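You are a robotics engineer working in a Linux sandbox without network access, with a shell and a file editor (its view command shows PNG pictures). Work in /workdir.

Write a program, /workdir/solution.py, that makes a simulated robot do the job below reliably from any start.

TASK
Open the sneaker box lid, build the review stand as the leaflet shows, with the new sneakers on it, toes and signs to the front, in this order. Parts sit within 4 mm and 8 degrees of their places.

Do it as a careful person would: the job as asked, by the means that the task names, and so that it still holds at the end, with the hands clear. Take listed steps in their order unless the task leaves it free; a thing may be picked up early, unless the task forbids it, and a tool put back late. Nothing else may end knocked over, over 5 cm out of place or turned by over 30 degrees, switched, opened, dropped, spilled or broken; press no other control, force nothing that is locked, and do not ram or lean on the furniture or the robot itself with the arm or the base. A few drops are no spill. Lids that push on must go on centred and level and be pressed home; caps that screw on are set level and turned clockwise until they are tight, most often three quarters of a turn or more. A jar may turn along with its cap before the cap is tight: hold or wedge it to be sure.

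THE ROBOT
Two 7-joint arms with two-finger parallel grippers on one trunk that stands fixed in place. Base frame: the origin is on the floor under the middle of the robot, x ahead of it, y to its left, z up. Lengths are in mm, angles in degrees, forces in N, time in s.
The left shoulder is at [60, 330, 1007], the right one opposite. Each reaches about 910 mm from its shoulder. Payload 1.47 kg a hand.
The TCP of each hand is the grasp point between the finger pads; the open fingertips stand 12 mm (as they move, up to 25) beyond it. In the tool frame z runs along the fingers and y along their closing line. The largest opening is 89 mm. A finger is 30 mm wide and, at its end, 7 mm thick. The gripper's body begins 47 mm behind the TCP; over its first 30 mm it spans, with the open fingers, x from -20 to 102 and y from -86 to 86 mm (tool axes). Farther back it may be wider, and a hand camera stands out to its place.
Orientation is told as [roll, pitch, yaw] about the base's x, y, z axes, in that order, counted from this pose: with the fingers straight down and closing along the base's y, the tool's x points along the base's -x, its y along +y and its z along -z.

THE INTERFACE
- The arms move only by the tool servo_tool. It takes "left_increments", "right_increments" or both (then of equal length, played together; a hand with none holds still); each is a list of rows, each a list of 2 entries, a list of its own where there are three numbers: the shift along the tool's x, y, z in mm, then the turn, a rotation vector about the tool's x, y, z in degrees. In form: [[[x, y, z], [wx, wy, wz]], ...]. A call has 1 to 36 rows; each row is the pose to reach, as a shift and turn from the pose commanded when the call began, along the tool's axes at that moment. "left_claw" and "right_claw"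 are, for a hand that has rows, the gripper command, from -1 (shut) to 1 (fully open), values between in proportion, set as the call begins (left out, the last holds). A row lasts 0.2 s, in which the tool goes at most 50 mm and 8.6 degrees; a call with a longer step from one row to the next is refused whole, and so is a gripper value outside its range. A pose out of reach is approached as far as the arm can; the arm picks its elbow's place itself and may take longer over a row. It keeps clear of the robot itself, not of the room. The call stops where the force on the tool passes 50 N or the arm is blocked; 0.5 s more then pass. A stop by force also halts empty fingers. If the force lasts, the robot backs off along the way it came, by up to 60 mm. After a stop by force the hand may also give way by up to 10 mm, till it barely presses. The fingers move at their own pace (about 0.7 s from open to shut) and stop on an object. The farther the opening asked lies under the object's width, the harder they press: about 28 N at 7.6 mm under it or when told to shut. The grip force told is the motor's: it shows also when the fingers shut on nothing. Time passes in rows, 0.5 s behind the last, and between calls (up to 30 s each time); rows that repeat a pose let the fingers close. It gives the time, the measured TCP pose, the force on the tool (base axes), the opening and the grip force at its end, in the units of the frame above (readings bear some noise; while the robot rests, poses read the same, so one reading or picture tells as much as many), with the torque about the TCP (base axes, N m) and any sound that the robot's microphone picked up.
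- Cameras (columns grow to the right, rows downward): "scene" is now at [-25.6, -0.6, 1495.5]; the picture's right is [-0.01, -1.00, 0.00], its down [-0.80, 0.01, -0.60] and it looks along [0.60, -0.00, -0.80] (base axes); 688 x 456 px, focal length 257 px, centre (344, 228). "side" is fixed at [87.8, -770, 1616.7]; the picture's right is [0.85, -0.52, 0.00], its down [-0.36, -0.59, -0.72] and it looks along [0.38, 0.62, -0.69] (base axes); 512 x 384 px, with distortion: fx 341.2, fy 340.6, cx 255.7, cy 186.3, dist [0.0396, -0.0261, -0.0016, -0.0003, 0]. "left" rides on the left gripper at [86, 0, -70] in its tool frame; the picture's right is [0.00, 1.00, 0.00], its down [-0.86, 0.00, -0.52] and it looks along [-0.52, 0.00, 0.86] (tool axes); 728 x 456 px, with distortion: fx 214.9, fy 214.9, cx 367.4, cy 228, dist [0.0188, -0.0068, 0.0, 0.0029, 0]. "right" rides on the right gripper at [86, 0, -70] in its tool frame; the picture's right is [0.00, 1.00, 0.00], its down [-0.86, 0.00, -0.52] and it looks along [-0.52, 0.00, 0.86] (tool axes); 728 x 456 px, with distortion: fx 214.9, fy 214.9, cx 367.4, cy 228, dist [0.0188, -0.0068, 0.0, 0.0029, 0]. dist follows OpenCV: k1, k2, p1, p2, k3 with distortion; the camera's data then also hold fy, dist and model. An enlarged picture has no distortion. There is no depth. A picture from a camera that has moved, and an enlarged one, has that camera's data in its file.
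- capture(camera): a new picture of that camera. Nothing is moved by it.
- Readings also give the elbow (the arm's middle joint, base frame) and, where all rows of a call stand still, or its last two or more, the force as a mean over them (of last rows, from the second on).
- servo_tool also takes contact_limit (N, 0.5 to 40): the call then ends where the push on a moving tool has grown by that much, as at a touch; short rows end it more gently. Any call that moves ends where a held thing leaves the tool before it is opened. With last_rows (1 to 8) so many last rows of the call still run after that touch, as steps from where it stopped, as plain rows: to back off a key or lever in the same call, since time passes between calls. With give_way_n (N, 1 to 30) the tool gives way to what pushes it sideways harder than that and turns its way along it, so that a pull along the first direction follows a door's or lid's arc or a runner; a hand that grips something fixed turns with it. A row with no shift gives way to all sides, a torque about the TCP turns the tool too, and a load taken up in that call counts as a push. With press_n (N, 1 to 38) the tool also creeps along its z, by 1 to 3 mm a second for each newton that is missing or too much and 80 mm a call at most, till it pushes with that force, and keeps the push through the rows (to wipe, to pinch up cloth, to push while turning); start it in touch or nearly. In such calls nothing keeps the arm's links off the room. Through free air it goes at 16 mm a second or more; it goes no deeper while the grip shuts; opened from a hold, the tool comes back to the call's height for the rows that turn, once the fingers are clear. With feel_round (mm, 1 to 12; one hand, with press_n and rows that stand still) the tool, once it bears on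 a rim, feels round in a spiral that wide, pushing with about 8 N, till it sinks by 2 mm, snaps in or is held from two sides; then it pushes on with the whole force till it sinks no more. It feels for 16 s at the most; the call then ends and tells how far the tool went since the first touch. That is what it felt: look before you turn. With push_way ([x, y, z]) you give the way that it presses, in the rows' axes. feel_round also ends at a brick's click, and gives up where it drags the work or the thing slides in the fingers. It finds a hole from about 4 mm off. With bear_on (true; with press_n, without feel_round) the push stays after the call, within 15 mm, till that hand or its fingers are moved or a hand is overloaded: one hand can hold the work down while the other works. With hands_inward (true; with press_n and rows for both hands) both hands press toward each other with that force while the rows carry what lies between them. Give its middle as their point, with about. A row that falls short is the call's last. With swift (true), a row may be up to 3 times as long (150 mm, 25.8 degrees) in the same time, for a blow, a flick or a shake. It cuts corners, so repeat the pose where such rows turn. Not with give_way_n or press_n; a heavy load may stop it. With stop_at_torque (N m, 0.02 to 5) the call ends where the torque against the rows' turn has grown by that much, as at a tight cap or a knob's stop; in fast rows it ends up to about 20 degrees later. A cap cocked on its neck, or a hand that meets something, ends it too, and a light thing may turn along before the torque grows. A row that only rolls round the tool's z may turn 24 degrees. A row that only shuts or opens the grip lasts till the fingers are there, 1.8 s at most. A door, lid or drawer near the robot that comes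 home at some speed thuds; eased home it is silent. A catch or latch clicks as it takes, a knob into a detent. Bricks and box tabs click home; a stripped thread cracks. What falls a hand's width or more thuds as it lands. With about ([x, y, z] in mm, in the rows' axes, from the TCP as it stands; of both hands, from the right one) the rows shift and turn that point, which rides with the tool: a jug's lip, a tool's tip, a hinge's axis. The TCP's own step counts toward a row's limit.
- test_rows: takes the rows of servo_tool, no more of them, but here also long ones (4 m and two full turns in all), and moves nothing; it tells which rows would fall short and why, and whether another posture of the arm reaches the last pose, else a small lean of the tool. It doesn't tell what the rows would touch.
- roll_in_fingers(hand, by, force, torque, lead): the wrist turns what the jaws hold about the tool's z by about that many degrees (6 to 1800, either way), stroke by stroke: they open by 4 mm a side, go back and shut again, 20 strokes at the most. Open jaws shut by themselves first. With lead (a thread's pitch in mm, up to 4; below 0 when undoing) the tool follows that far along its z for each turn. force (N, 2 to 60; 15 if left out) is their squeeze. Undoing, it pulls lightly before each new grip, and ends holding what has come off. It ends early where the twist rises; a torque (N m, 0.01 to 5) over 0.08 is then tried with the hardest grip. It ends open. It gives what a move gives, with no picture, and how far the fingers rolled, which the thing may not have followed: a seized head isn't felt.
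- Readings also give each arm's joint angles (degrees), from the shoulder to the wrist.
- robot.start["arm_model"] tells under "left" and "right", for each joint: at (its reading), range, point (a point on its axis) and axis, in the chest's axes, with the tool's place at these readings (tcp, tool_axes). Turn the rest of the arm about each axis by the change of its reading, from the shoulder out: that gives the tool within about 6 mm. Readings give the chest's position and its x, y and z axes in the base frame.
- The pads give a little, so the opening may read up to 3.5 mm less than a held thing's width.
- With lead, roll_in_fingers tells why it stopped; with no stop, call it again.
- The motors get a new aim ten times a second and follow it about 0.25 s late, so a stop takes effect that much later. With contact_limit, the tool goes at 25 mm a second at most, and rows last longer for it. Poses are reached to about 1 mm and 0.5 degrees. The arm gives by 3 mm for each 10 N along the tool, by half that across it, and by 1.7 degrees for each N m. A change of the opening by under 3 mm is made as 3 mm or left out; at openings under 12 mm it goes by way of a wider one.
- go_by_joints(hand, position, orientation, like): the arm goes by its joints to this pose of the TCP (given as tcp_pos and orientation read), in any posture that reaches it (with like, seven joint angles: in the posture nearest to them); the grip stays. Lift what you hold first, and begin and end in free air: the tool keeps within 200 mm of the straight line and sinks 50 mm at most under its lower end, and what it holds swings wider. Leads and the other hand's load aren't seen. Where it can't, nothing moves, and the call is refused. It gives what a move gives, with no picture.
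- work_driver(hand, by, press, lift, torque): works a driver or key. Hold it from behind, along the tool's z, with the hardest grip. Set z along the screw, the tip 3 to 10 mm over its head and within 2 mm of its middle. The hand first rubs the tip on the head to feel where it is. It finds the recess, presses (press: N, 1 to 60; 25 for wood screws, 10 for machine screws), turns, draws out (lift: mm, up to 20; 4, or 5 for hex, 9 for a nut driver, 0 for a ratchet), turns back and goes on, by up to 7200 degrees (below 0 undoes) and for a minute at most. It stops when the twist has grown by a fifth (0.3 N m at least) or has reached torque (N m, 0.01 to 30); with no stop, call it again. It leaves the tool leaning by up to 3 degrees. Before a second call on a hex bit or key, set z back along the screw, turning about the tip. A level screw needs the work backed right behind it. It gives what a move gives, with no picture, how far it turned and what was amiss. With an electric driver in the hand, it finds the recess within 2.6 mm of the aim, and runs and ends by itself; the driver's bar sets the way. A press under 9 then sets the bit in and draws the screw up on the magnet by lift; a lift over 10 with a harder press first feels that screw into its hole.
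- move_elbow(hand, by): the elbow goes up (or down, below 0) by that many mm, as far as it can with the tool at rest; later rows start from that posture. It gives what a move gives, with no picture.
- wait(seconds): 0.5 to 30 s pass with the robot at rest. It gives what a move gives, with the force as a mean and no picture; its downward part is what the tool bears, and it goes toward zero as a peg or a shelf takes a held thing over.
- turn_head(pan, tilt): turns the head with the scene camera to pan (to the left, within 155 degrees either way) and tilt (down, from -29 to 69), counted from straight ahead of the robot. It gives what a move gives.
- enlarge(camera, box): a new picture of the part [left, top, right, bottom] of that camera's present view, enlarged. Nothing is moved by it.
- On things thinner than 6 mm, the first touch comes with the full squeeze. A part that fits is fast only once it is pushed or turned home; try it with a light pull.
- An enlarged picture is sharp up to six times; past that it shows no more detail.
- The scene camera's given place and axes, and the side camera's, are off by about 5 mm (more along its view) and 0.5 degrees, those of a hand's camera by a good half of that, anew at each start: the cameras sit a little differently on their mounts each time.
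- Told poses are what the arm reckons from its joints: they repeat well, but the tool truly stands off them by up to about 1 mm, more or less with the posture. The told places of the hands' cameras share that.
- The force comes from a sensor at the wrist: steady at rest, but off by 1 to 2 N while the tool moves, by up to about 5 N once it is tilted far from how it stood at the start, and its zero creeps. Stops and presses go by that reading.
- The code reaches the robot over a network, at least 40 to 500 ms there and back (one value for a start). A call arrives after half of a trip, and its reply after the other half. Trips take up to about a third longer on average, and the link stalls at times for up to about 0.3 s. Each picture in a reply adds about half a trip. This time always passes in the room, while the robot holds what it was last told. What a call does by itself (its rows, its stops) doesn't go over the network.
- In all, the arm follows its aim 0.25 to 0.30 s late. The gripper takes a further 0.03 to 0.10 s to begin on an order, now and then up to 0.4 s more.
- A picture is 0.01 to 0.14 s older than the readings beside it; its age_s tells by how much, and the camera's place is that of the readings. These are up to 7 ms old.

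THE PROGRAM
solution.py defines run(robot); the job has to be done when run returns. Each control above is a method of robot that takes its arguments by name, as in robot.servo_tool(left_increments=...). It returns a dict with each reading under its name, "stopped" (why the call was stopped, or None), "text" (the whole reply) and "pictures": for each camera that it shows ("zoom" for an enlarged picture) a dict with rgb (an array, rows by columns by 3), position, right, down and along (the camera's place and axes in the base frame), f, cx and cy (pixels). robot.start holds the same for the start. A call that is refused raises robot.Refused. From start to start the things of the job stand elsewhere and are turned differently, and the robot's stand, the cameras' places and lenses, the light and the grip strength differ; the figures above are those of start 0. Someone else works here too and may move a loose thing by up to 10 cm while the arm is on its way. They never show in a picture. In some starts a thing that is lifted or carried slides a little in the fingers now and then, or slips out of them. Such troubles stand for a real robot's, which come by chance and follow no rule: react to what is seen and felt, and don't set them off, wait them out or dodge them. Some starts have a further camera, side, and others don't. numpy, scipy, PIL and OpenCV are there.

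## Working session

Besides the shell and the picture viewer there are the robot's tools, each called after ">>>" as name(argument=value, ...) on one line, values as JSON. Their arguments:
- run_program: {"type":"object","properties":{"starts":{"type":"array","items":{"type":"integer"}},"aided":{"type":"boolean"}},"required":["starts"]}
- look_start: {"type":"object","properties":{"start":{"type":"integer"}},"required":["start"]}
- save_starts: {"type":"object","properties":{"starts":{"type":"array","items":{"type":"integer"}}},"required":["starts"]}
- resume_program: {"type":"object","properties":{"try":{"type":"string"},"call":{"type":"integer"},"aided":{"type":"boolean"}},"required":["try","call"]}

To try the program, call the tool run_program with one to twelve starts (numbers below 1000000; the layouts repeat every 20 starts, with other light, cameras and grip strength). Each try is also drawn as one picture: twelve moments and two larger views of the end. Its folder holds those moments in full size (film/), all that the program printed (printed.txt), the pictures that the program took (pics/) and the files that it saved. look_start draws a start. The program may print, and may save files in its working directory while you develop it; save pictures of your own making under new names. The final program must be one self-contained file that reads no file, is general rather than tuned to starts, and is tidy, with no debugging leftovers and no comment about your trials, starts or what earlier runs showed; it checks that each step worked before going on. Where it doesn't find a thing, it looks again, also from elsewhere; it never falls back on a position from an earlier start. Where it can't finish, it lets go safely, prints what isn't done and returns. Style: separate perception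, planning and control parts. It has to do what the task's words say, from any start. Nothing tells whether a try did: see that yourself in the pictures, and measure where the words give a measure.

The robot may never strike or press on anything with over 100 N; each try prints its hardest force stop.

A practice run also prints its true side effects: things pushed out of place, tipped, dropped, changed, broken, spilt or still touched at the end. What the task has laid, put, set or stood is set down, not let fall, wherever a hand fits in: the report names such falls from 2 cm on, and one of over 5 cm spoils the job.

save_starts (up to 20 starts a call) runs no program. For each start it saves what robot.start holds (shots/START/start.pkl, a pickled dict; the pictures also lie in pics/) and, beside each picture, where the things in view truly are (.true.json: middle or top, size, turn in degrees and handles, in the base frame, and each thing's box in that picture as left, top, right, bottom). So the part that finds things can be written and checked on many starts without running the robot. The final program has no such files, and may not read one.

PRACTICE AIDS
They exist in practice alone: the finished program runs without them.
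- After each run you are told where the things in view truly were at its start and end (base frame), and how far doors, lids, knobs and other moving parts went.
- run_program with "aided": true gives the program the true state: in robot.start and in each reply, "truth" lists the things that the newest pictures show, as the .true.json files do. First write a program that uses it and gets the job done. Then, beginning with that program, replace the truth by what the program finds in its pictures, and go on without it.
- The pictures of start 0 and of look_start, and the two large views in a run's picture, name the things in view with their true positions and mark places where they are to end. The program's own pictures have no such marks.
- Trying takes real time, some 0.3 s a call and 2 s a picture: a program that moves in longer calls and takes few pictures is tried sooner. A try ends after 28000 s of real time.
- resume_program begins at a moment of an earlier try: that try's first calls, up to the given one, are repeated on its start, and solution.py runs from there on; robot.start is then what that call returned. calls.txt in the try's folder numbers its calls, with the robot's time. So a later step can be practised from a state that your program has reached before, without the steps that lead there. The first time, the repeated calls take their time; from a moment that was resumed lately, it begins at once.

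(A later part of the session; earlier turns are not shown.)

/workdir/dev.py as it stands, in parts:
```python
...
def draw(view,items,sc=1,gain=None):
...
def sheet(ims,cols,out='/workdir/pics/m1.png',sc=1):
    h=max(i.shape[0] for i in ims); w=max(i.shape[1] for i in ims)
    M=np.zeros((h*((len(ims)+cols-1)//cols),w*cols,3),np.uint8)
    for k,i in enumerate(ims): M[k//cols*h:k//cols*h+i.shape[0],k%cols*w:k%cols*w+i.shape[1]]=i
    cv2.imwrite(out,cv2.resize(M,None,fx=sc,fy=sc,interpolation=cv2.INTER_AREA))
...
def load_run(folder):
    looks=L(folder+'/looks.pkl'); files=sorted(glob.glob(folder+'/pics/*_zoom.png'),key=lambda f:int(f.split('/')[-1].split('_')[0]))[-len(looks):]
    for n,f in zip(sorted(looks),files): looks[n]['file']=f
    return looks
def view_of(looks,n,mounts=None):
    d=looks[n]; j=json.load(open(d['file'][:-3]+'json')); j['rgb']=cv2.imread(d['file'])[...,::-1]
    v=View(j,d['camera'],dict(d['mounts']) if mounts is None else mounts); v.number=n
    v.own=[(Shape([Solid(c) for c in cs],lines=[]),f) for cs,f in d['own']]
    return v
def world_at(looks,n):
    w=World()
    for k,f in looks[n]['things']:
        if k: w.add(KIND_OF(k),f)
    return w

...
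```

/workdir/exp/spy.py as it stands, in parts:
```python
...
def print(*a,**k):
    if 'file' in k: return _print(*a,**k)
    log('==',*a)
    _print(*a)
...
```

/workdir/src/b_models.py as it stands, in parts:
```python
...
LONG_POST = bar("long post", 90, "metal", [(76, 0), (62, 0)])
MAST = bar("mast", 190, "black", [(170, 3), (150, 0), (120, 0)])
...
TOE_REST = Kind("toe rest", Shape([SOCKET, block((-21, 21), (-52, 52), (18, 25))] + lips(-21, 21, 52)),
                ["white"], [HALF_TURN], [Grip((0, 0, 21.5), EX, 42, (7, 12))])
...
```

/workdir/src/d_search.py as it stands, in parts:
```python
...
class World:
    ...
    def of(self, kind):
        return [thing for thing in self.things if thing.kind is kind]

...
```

```bash
cd /workdir && cat > t37.py <<'E'
from dev import *
ims=[]
for run,ns,n2,kind,name in (('024_start14',(499,503,504),524,MAST,'sign mast'),('024_start1',(319,323,324),344,LONG_POST,'long stand'),('024_start10',(348,352,353),366,TOE_REST,'toe')):
    looks=load_run('runs/'+run); W=world_at(looks,n2)
    tr=[t for t in looks[n2]['truth'] if t['name'].startswith(name)]; print(tr)
    for n in ns: ims.append(draw(view_of(looks,n),[(t.kind.shape,t.frame) for t in W.of(kind)]))
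sheet(ims,3,sc=.75)
E
python3 t37.py
```

```text
[{'name': 'sign mast', 'centre': [667.0, -498.0, 734.0], 'size': [16.0, 16.0, 190.0], 'yaw': 180.0, 'tilt': 84, 'foot_top_z': [716.0, 752.0]}, {'name': 'sign mast', 'centre': [384.0, -400.0, 1062.0], 'size': [16.0, 16.0, 190.0], 'yaw': -90.0, 'tilt': 15, 'foot_top_z': [968.0, 1155.0]}, {'name': 'sign mast', 'centre': [384.0, -400.0, 1062.0], 'size': [16.0, 16.0, 190.0], 'yaw': -90.0, 'tilt': 16, 'foot_top_z': [968.0, 1155.0]}, {'name': 'sign mast', 'centre': [384.0, -400.0, 1061.0], 'size': [16.0, 16.0, 190.0], 'yaw': -90.0, 'tilt': 15, 'foot_top_z': [967.0, 1155.0]}, {'name': 'sign mast', 'centre': [384.0, -401.0, 1061.0], 'size': [16.0, 16.0, 190.0], 'yaw': -90.0, 'tilt': 15, 'foot_top_z': [968.0, 1155.0]}, {'name': 'sign mast', 'centre': [764.0, -341.0, 856.0], 'size': [16.0, 16.0, 190.0], 'yaw': -90.0, 'tilt': 0, 'foot_top_z': [761.0, 951.0]}, {'name': 'sign mast', 'centre': [763.0, -341.0, 856.0], 'size': [16.0, 16.0, 190.0], 'yaw': -90.0, 'tilt': 0, 'foot_top_z': [761.0, 951.0]}, {'name': 'sign mast', 'centre': [763.0, -341.0, 811.0], 'size': [16.0, 16.0, 190.0], 'yaw': -90.0, 'tilt': 0, 'foot_top_z': [716.0, 906.0]}, {'name': 'sign mast', 'centre': [763.0, -341.0, 834.0], 'size': [16.0, 16.0, 190.0], 'yaw': -90.0, 'tilt': 0, 'foot_top_z': [739.0, 929.0]}, {'name': 'sign mast', 'centre': [763.0, -339.0, 835.0], 'size': [16.0, 16.0, 190.0], 'yaw': -90.0, 'tilt': 0, 'foot_top_z': [740.0, 930.0]}, {'name': 'sign mast', 'centre': [762.0, -341.0, 853.0], 'size': [16.0, 16.0, 190.0], 'yaw': -90.0, 'tilt': 0, 'foot_top_z': [758.0, 948.0]}, {'name': 'sign mast', 'centre': [763.0, -541.0, 856.0], 'size': [16.0, 16.0, 190.0], 'yaw': -90.0, 'tilt': 0, 'foot_top_z': [761.0, 951.0]}, {'name': 'sign mast', 'centre': [763.0, -541.0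, 811.0], 'size': [16.0, 16.0, 190.0], 'yaw': -90.0, 'tilt': 0, 'foot_top_z': [716.0, 906.0]}, {'name': 'sign mast', 'centre': [763.0, -540.0, 811.0], 'size': [16.0, 16.0, 190.0], 'yaw': -90.0, 'tilt': 0, 'foot_top_z': [716.0, 906.0]}]
[{'name': 'long stand post', 'centre': [736.0, -143.0, 739.0], 'size': [16.0, 16.0, 90.0], 'yaw': -90.0, 'tilt': 69, 'foot_top_z': [715.0, 763.0]}, {'name': 'long stand post', 'centre': [700.0, 26.0, 767.0], 'size': [16.0, 16.0, 90.0], 'yaw': -90.0, 'tilt': 0, 'foot_top_z': [722.0, 812.0]}, {'name': 'long stand post', 'centre': [700.0, 27.0, 767.0], 'size': [16.0, 16.0, 90.0], 'yaw': -90.0, 'tilt': 1, 'foot_top_z': [722.0, 812.0]}, {'name': 'long stand post', 'centre': [702.0, 27.0, 783.0], 'size': [16.0, 16.0, 90.0], 'yaw': -90.0, 'tilt': 1, 'foot_top_z': [738.0, 828.0]}, {'name': 'long stand post', 'centre': [702.0, 27.0, 783.0], 'size': [16.0, 16.0, 90.0], 'yaw': -90.0, 'tilt': 1, 'foot_top_z': [737.0, 828.0]}, {'name': 'long stand post', 'centre': [701.0, 25.0, 792.0], 'size': [16.0, 16.0, 90.0], 'yaw': -90.0, 'tilt': 1, 'foot_top_z': [746.0, 837.0]}, {'name': 'long stand post', 'centre': [702.0, 27.0, 812.0], 'size': [16.0, 16.0, 90.0], 'yaw': -89.0, 'tilt': 0, 'foot_top_z': [767.0, 857.0]}, {'name': 'long stand post', 'centre': [702.0, 26.0, 812.0], 'size': [16.0, 16.0, 90.0], 'yaw': -89.0, 'tilt': 1, 'foot_top_z': [767.0, 857.0]}, {'name': 'long stand post', 'centre': [701.0, 25.0, 812.0], 'size': [16.0, 16.0, 90.0], 'yaw': -90.0, 'tilt': 1, 'foot_top_z': [767.0, 857.0]}, {'name': 'long stand post', 'centre': [702.0, 27.0, 783.0], 'size': [16.0, 16.0, 90.0], 'yaw': -89.0, 'tilt': 0, 'foot_top_z': [738.0, 828.0]}, {'name': 'long stand post', 'centre': [702.0, 26.0, 793.0], 'size': [16.0, 16.0, 90.0], 'yaw': -89.0, 'tilt': 0, 'foot_top_z':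 [748.0, 838.0]}, {'name': 'long stand post', 'centre': [701.0, 26.0, 793.0], 'size': [16.0, 16.0, 90.0], 'yaw': -89.0, 'tilt': 0, 'foot_top_z': [748.0, 838.0]}, {'name': 'long stand post', 'centre': [702.0, 25.0, 812.0], 'size': [16.0, 16.0, 90.0], 'yaw': -90.0, 'tilt': 1, 'foot_top_z': [767.0, 857.0]}, {'name': 'long stand post', 'centre': [699.0, 25.0, 813.0], 'size': [16.0, 16.0, 90.0], 'yaw': -90.0, 'tilt': 1, 'foot_top_z': [768.0, 858.0]}, {'name': 'long stand post', 'centre': [763.0, -240.0, 806.0], 'size': [16.0, 16.0, 90.0], 'yaw': -90.0, 'tilt': 0, 'foot_top_z': [761.0, 851.0]}, {'name': 'long stand post', 'centre': [763.0, -240.0, 761.0], 'size': [16.0, 16.0, 90.0], 'yaw': -90.0, 'tilt': 0, 'foot_top_z': [716.0, 806.0]}, {'name': 'long stand post', 'centre': [747.0, -143.0, 760.0], 'size': [16.0, 16.0, 90.0], 'yaw': -90.0, 'tilt': 22, 'foot_top_z': [715.0, 805.0]}, {'name': 'long stand post', 'centre': [755.0, -139.0, 779.0], 'size': [16.0, 16.0, 90.0], 'yaw': -91.0, 'tilt': 14, 'foot_top_z': [734.0, 825.0]}, {'name': 'long stand post', 'centre': [756.0, -139.0, 779.0], 'size': [16.0, 16.0, 90.0], 'yaw': -91.0, 'tilt': 14, 'foot_top_z': [734.0, 825.0]}, {'name': 'long stand post', 'centre': [755.0, -139.0, 787.0], 'size': [16.0, 16.0, 90.0], 'yaw': -91.0, 'tilt': 14, 'foot_top_z': [742.0, 833.0]}, {'name': 'long stand post', 'centre': [755.0, -138.0, 803.0], 'size': [16.0, 16.0, 90.0], 'yaw': -90.0, 'tilt': 7, 'foot_top_z': [757.0, 849.0]}, {'name': 'long stand post', 'centre': [758.0, -138.0, 804.0], 'size': [16.0, 16.0, 90.0], 'yaw': -90.0, 'tilt': 4, 'foot_top_z': [758.0, 849.0]}, {'name': 'long stand post', 'centre': [752.0, -136.0, 779.0], 'size': [16.0, 16.0, 90.0], 'yaw': -91.0, 'tilt': 6, 'foot_top_z': [734.0, 825.0]}, {'name': 'long stand post', 'centre':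 [751.0, -136.0, 779.0], 'size': [16.0, 16.0, 90.0], 'yaw': -91.0, 'tilt': 5, 'foot_top_z': [734.0, 825.0]}, {'name': 'long stand post', 'centre': [755.0, -138.0, 779.0], 'size': [16.0, 16.0, 90.0], 'yaw': -90.0, 'tilt': 9, 'foot_top_z': [733.0, 825.0]}, {'name': 'long stand post', 'centre': [756.0, -138.0, 779.0], 'size': [16.0, 16.0, 90.0], 'yaw': -90.0, 'tilt': 9, 'foot_top_z': [733.0, 825.0]}, {'name': 'long stand post', 'centre': [755.0, -138.0, 781.0], 'size': [16.0, 16.0, 90.0], 'yaw': -90.0, 'tilt': 9, 'foot_top_z': [735.0, 827.0]}, {'name': 'long stand post', 'centre': [758.0, -138.0, 801.0], 'size': [16.0, 16.0, 90.0], 'yaw': -91.0, 'tilt': 7, 'foot_top_z': [756.0, 847.0]}, {'name': 'long stand post', 'centre': [760.0, -137.0, 803.0], 'size': [16.0, 16.0, 90.0], 'yaw': -90.0, 'tilt': 5, 'foot_top_z': [757.0, 849.0]}, {'name': 'long stand post', 'centre': [754.0, -137.0, 779.0], 'size': [16.0, 16.0, 90.0], 'yaw': -92.0, 'tilt': 6, 'foot_top_z': [733.0, 825.0]}, {'name': 'long stand post', 'centre': [753.0, -136.0, 779.0], 'size': [16.0, 16.0, 90.0], 'yaw': -92.0, 'tilt': 6, 'foot_top_z': [734.0, 825.0]}, {'name': 'long stand post', 'centre': [753.0, -136.0, 779.0], 'size': [16.0, 16.0, 90.0], 'yaw': -92.0, 'tilt': 4, 'foot_top_z': [734.0, 825.0]}, {'name': 'long stand post', 'centre': [759.0, -137.0, 779.0], 'size': [16.0, 16.0, 90.0], 'yaw': -90.0, 'tilt': 4, 'foot_top_z': [733.0, 824.0]}, {'name': 'long stand post', 'centre': [759.0, -138.0, 779.0], 'size': [16.0, 16.0, 90.0], 'yaw': -90.0, 'tilt': 4, 'foot_top_z': [733.0, 824.0]}, {'name': 'long stand post', 'centre': [759.0, -138.0, 780.0], 'size': [16.0, 16.0, 90.0], 'yaw': -90.0, 'tilt': 4, 'foot_top_z': [735.0, 826.0]}, {'name': 'long stand post', 'centre': [758.0, -138.0, 779.0], 'size': [16.0, 16.0, 90.0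], 'yaw': -90.0, 'tilt': 4, 'foot_top_z': [734.0, 825.0]}, {'name': 'long stand post', 'centre': [762.0, -138.0, 801.0], 'size': [16.0, 16.0, 90.0], 'yaw': -90.0, 'tilt': 2, 'foot_top_z': [756.0, 846.0]}, {'name': 'long stand post', 'centre': [761.0, -138.0, 801.0], 'size': [16.0, 16.0, 90.0], 'yaw': -90.0, 'tilt': 2, 'foot_top_z': [756.0, 847.0]}, {'name': 'long stand post', 'centre': [696.0, 27.0, 815.0], 'size': [16.0, 16.0, 90.0], 'yaw': -90.0, 'tilt': 12, 'foot_top_z': [770.0, 861.0]}, {'name': 'long stand post', 'centre': [696.0, 27.0, 816.0], 'size': [16.0, 16.0, 90.0], 'yaw': -90.0, 'tilt': 12, 'foot_top_z': [770.0, 861.0]}, {'name': 'long stand post', 'centre': [687.0, 27.0, 809.0], 'size': [16.0, 16.0, 90.0], 'yaw': -90.0, 'tilt': 23, 'foot_top_z': [765.0, 854.0]}, {'name': 'long stand post', 'centre': [687.0, 28.0, 809.0], 'size': [16.0, 16.0, 90.0], 'yaw': -90.0, 'tilt': 23, 'foot_top_z': [765.0, 854.0]}, {'name': 'long stand post', 'centre': [691.0, 27.0, 812.0], 'size': [16.0, 16.0, 90.0], 'yaw': -90.0, 'tilt': 17, 'foot_top_z': [767.0, 858.0]}, {'name': 'long stand post', 'centre': [694.0, 25.0, 784.0], 'size': [16.0, 16.0, 90.0], 'yaw': -90.0, 'tilt': 22, 'foot_top_z': [739.0, 829.0]}, {'name': 'long stand post', 'centre': [693.0, 25.0, 784.0], 'size': [16.0, 16.0, 90.0], 'yaw': -90.0, 'tilt': 22, 'foot_top_z': [739.0, 829.0]}, {'name': 'long stand post', 'centre': [692.0, 26.0, 785.0], 'size': [16.0, 16.0, 90.0], 'yaw': -90.0, 'tilt': 19, 'foot_top_z': [739.0, 830.0]}, {'name': 'long stand post', 'centre': [689.0, 27.0, 786.0], 'size': [16.0, 16.0, 90.0], 'yaw': -90.0, 'tilt': 6, 'foot_top_z': [740.0, 831.0]}, {'name': 'long stand post', 'centre': [690.0, 28.0, 786.0], 'size': [16.0, 16.0, 90.0], 'yaw': -90.0, 'tilt': 6, 'foot_top_z': [740.0, 831.0]}, {'name':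 'long stand post', 'centre': [689.0, 27.0, 787.0], 'size': [16.0, 16.0, 90.0], 'yaw': -90.0, 'tilt': 6, 'foot_top_z': [741.0, 833.0]}, {'name': 'long stand post', 'centre': [695.0, 27.0, 809.0], 'size': [16.0, 16.0, 90.0], 'yaw': -90.0, 'tilt': 1, 'foot_top_z': [764.0, 854.0]}, {'name': 'long stand post', 'centre': [701.0, 26.0, 815.0], 'size': [16.0, 16.0, 90.0], 'yaw': -90.0, 'tilt': 4, 'foot_top_z': [769.0, 860.0]}, {'name': 'long stand post', 'centre': [702.0, 27.0, 782.0], 'size': [16.0, 16.0, 90.0], 'yaw': -89.0, 'tilt': 1, 'foot_top_z': [737.0, 827.0]}, {'name': 'long stand post', 'centre': [694.0, 27.0, 785.0], 'size': [16.0, 16.0, 90.0], 'yaw': -89.0, 'tilt': 4, 'foot_top_z': [739.0, 831.0]}, {'name': 'long stand post', 'centre': [693.0, 26.0, 788.0], 'size': [16.0, 16.0, 90.0], 'yaw': -89.0, 'tilt': 4, 'foot_top_z': [742.0, 833.0]}, {'name': 'long stand post', 'centre': [695.0, 26.0, 788.0], 'size': [16.0, 16.0, 90.0], 'yaw': -90.0, 'tilt': 3, 'foot_top_z': [742.0, 833.0]}, {'name': 'long stand post', 'centre': [701.0, 25.0, 813.0], 'size': [16.0, 16.0, 90.0], 'yaw': -90.0, 'tilt': 1, 'foot_top_z': [768.0, 858.0]}, {'name': 'long stand post', 'centre': [700.0, 25.0, 812.0], 'size': [16.0, 16.0, 90.0], 'yaw': -90.0, 'tilt': 1, 'foot_top_z': [767.0, 857.0]}, {'name': 'long stand post', 'centre': [763.0, -190.0, 806.0], 'size': [16.0, 16.0, 90.0], 'yaw': -90.0, 'tilt': 0, 'foot_top_z': [761.0, 851.0]}, {'name': 'long stand post', 'centre': [763.0, -190.0, 761.0], 'size': [16.0, 16.0, 90.0], 'yaw': -90.0, 'tilt': 0, 'foot_top_z': [716.0, 806.0]}]
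[{'name': 'toe rest', 'centre': [646.0, -56.0, 773.0], 'size': [104.0, 42.0, 33.0], 'yaw': -87.0, 'tilt': 0, 'foot_top_z': [757.0, 790.0]}, {'name': 'toe rest', 'centre': [586.0, -161.0, 732.0], 'size': [104.0, 42.0, 33.0], 'yaw': 157.0, 'tilt': 0, 'foot_top_z': [716.0, 749.0]}, {'name': 'toe rest', 'centre': [533.0, -396.0, 777.0], 'size': [104.0, 42.0, 33.0], 'yaw': -138.0, 'tilt': 0, 'foot_top_z': [760.0, 794.0]}, {'name': 'toe rest', 'centre': [533.0, -397.0, 777.0], 'size': [104.0, 42.0, 33.0], 'yaw': -138.0, 'tilt': 0, 'foot_top_z': [761.0, 794.0]}, {'name': 'toe rest', 'centre': [533.0, -397.0, 733.0], 'size': [104.0, 42.0, 33.0], 'yaw': -138.0, 'tilt': 0, 'foot_top_z': [716.0, 749.0]}, {'name': 'toe rest', 'centre': [532.0, -396.0, 732.0], 'size': [104.0, 42.0, 33.0], 'yaw': -138.0, 'tilt': 0, 'foot_top_z': [716.0, 749.0]}, {'name': 'toe rest', 'centre': [646.0, -56.0, 774.0], 'size': [104.0, 42.0, 33.0], 'yaw': -87.0, 'tilt': 0, 'foot_top_z': [757.0, 790.0]}, {'name': 'toe rest', 'centre': [646.0, -56.0, 793.0], 'size': [104.0, 42.0, 33.0], 'yaw': -87.0, 'tilt': 0, 'foot_top_z': [776.0, 810.0]}, {'name': 'toe rest', 'centre': [647.0, -56.0, 793.0], 'size': [104.0, 42.0, 33.0], 'yaw': -87.0, 'tilt': 0, 'foot_top_z': [777.0, 810.0]}, {'name': 'toe rest', 'centre': [646.0, -56.0, 812.0], 'size': [104.0, 42.0, 33.0], 'yaw': -87.0, 'tilt': 0, 'foot_top_z': [795.0, 829.0]}, {'name': 'toe rest', 'centre': [646.0, -56.0, 812.0], 'size': [104.0, 42.0, 33.0], 'yaw': -87.0, 'tilt': 0, 'foot_top_z': [796.0, 829.0]}, {'name': 'toe rest', 'centre': [646.0, -55.0, 812.0], 'size': [104.0, 42.0, 33.0], 'yaw': -87.0, 'tilt': 0, 'foot_top_z': [795.0, 829.0]}, {'name': 'toe rest', 'centre': [553.0, -220.0, 778.0], 'size': [104.0, 42.0, 33.0], 'yaw': -107.0, 'tilt': 0, 'foot_top_z':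 [761.0, 794.0]}, {'name': 'toe rest', 'centre': [553.0, -220.0, 777.0], 'size': [104.0, 42.0, 33.0], 'yaw': -107.0, 'tilt': 0, 'foot_top_z': [760.0, 793.0]}, {'name': 'toe rest', 'centre': [552.0, -220.0, 732.0], 'size': [104.0, 42.0, 33.0], 'yaw': -107.0, 'tilt': 0, 'foot_top_z': [716.0, 749.0]}]
```

View /workdir/pics/m1.png

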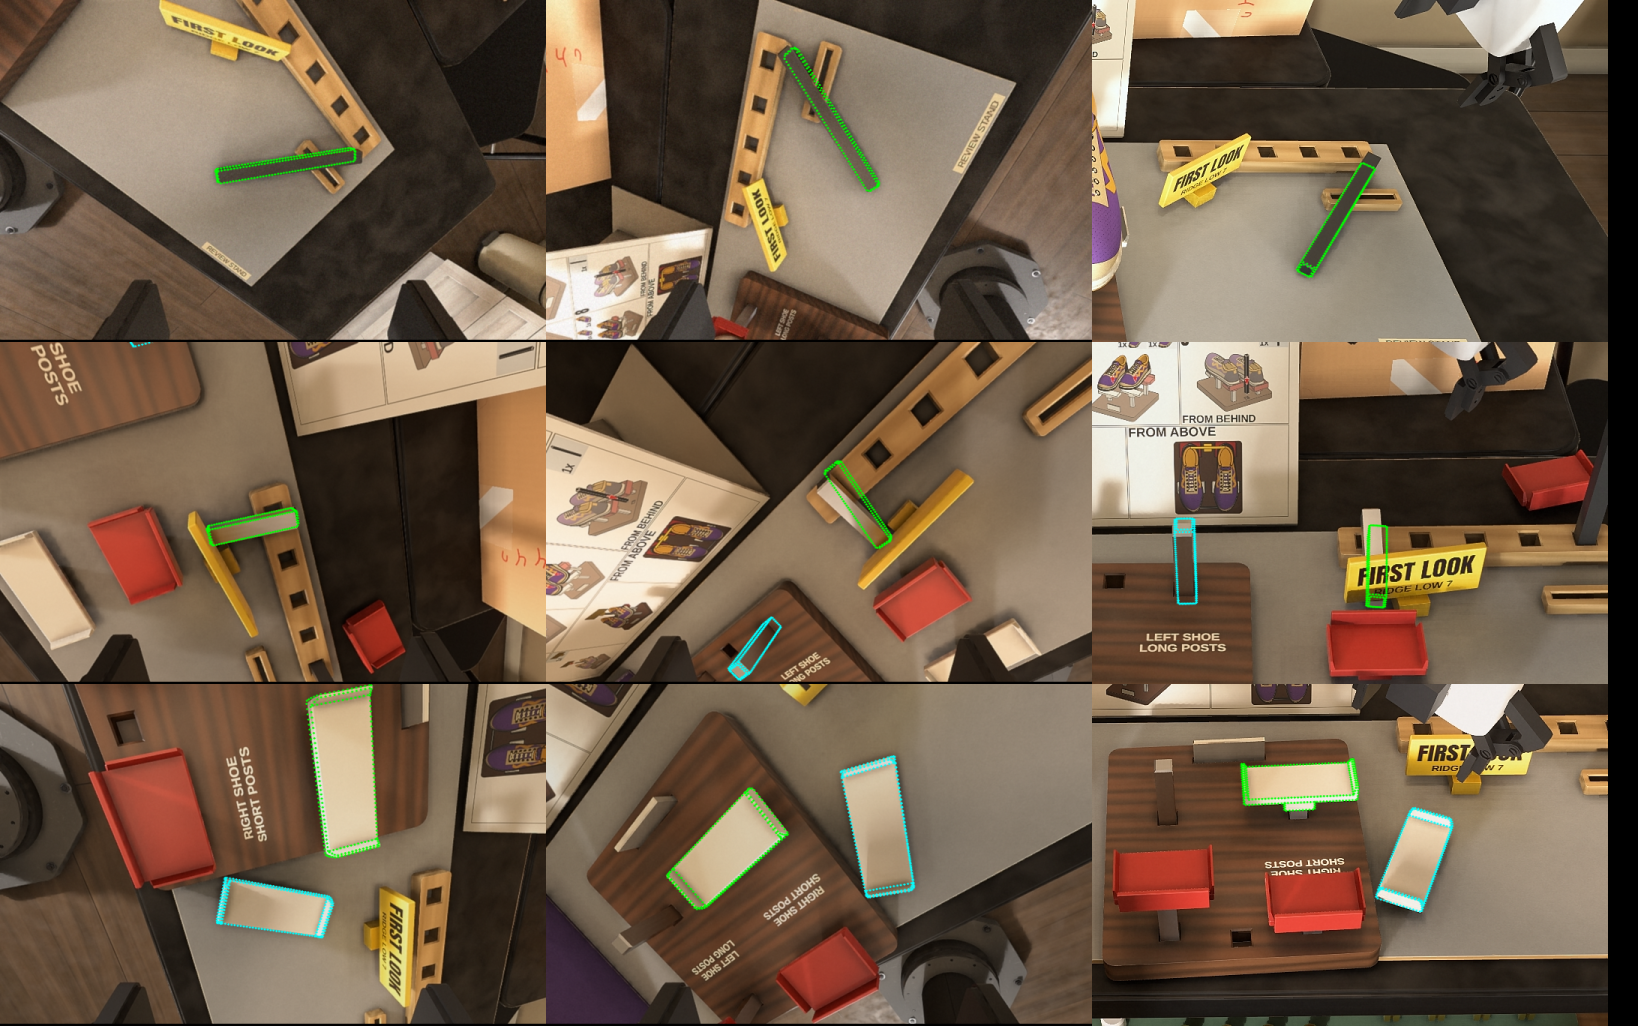

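```bash
cd /workdir && ls && wc -l src/*.py exp/*.py
```

```text
b.sh
b2.sh
b3.sh
dev.py
e1.py
e2.py
e3.py
e4.py
ed.py
exp
lg.sh
meas.py
mont.py
pics
runs
shots
show_truth.py
solution.py
src
start0
t1.py
t10.py
t10b.py
t11.py
t12.py
t13.py
t14.py
t15.py
t16.py
t17.py
t18.py
t19.py
t2.py
t20.py
t21.py
t22.py
t23.py
t24.py
t25.py
t26.py
t27.py
t28.py
t29.py
t3.py
t30.py
t31.py
t32.py
t33.py
t34.py
t35.py
t36.py
t37.py
t4.py
t5.py
t6.py
t7.py
t8.py
t9.py
   248 src/a_geometry.py
   267 src/b_models.py
   188 src/c_vision.py
   291 src/d_search.py
    32 src/e_eyes.py
   404 src/f_planning.py
   174 src/g_control.py
   435 src/h_job.py
    60 exp/aid.py
    10 exp/e1.py
     4 exp/e10.py
    22 exp/e11.py
    27 exp/e12.py
    26 exp/e2.py
    22 exp/e20.py
    14 exp/e3.py
    19 exp/e4.py
    20 exp/e5.py
    40 exp/e6.py
    28 exp/e7.py
    16 exp/e8.py
    15 exp/e9.py
    68 exp/lib.py
    14 exp/resume.py
   106 exp/spy.py
  2550 total
```

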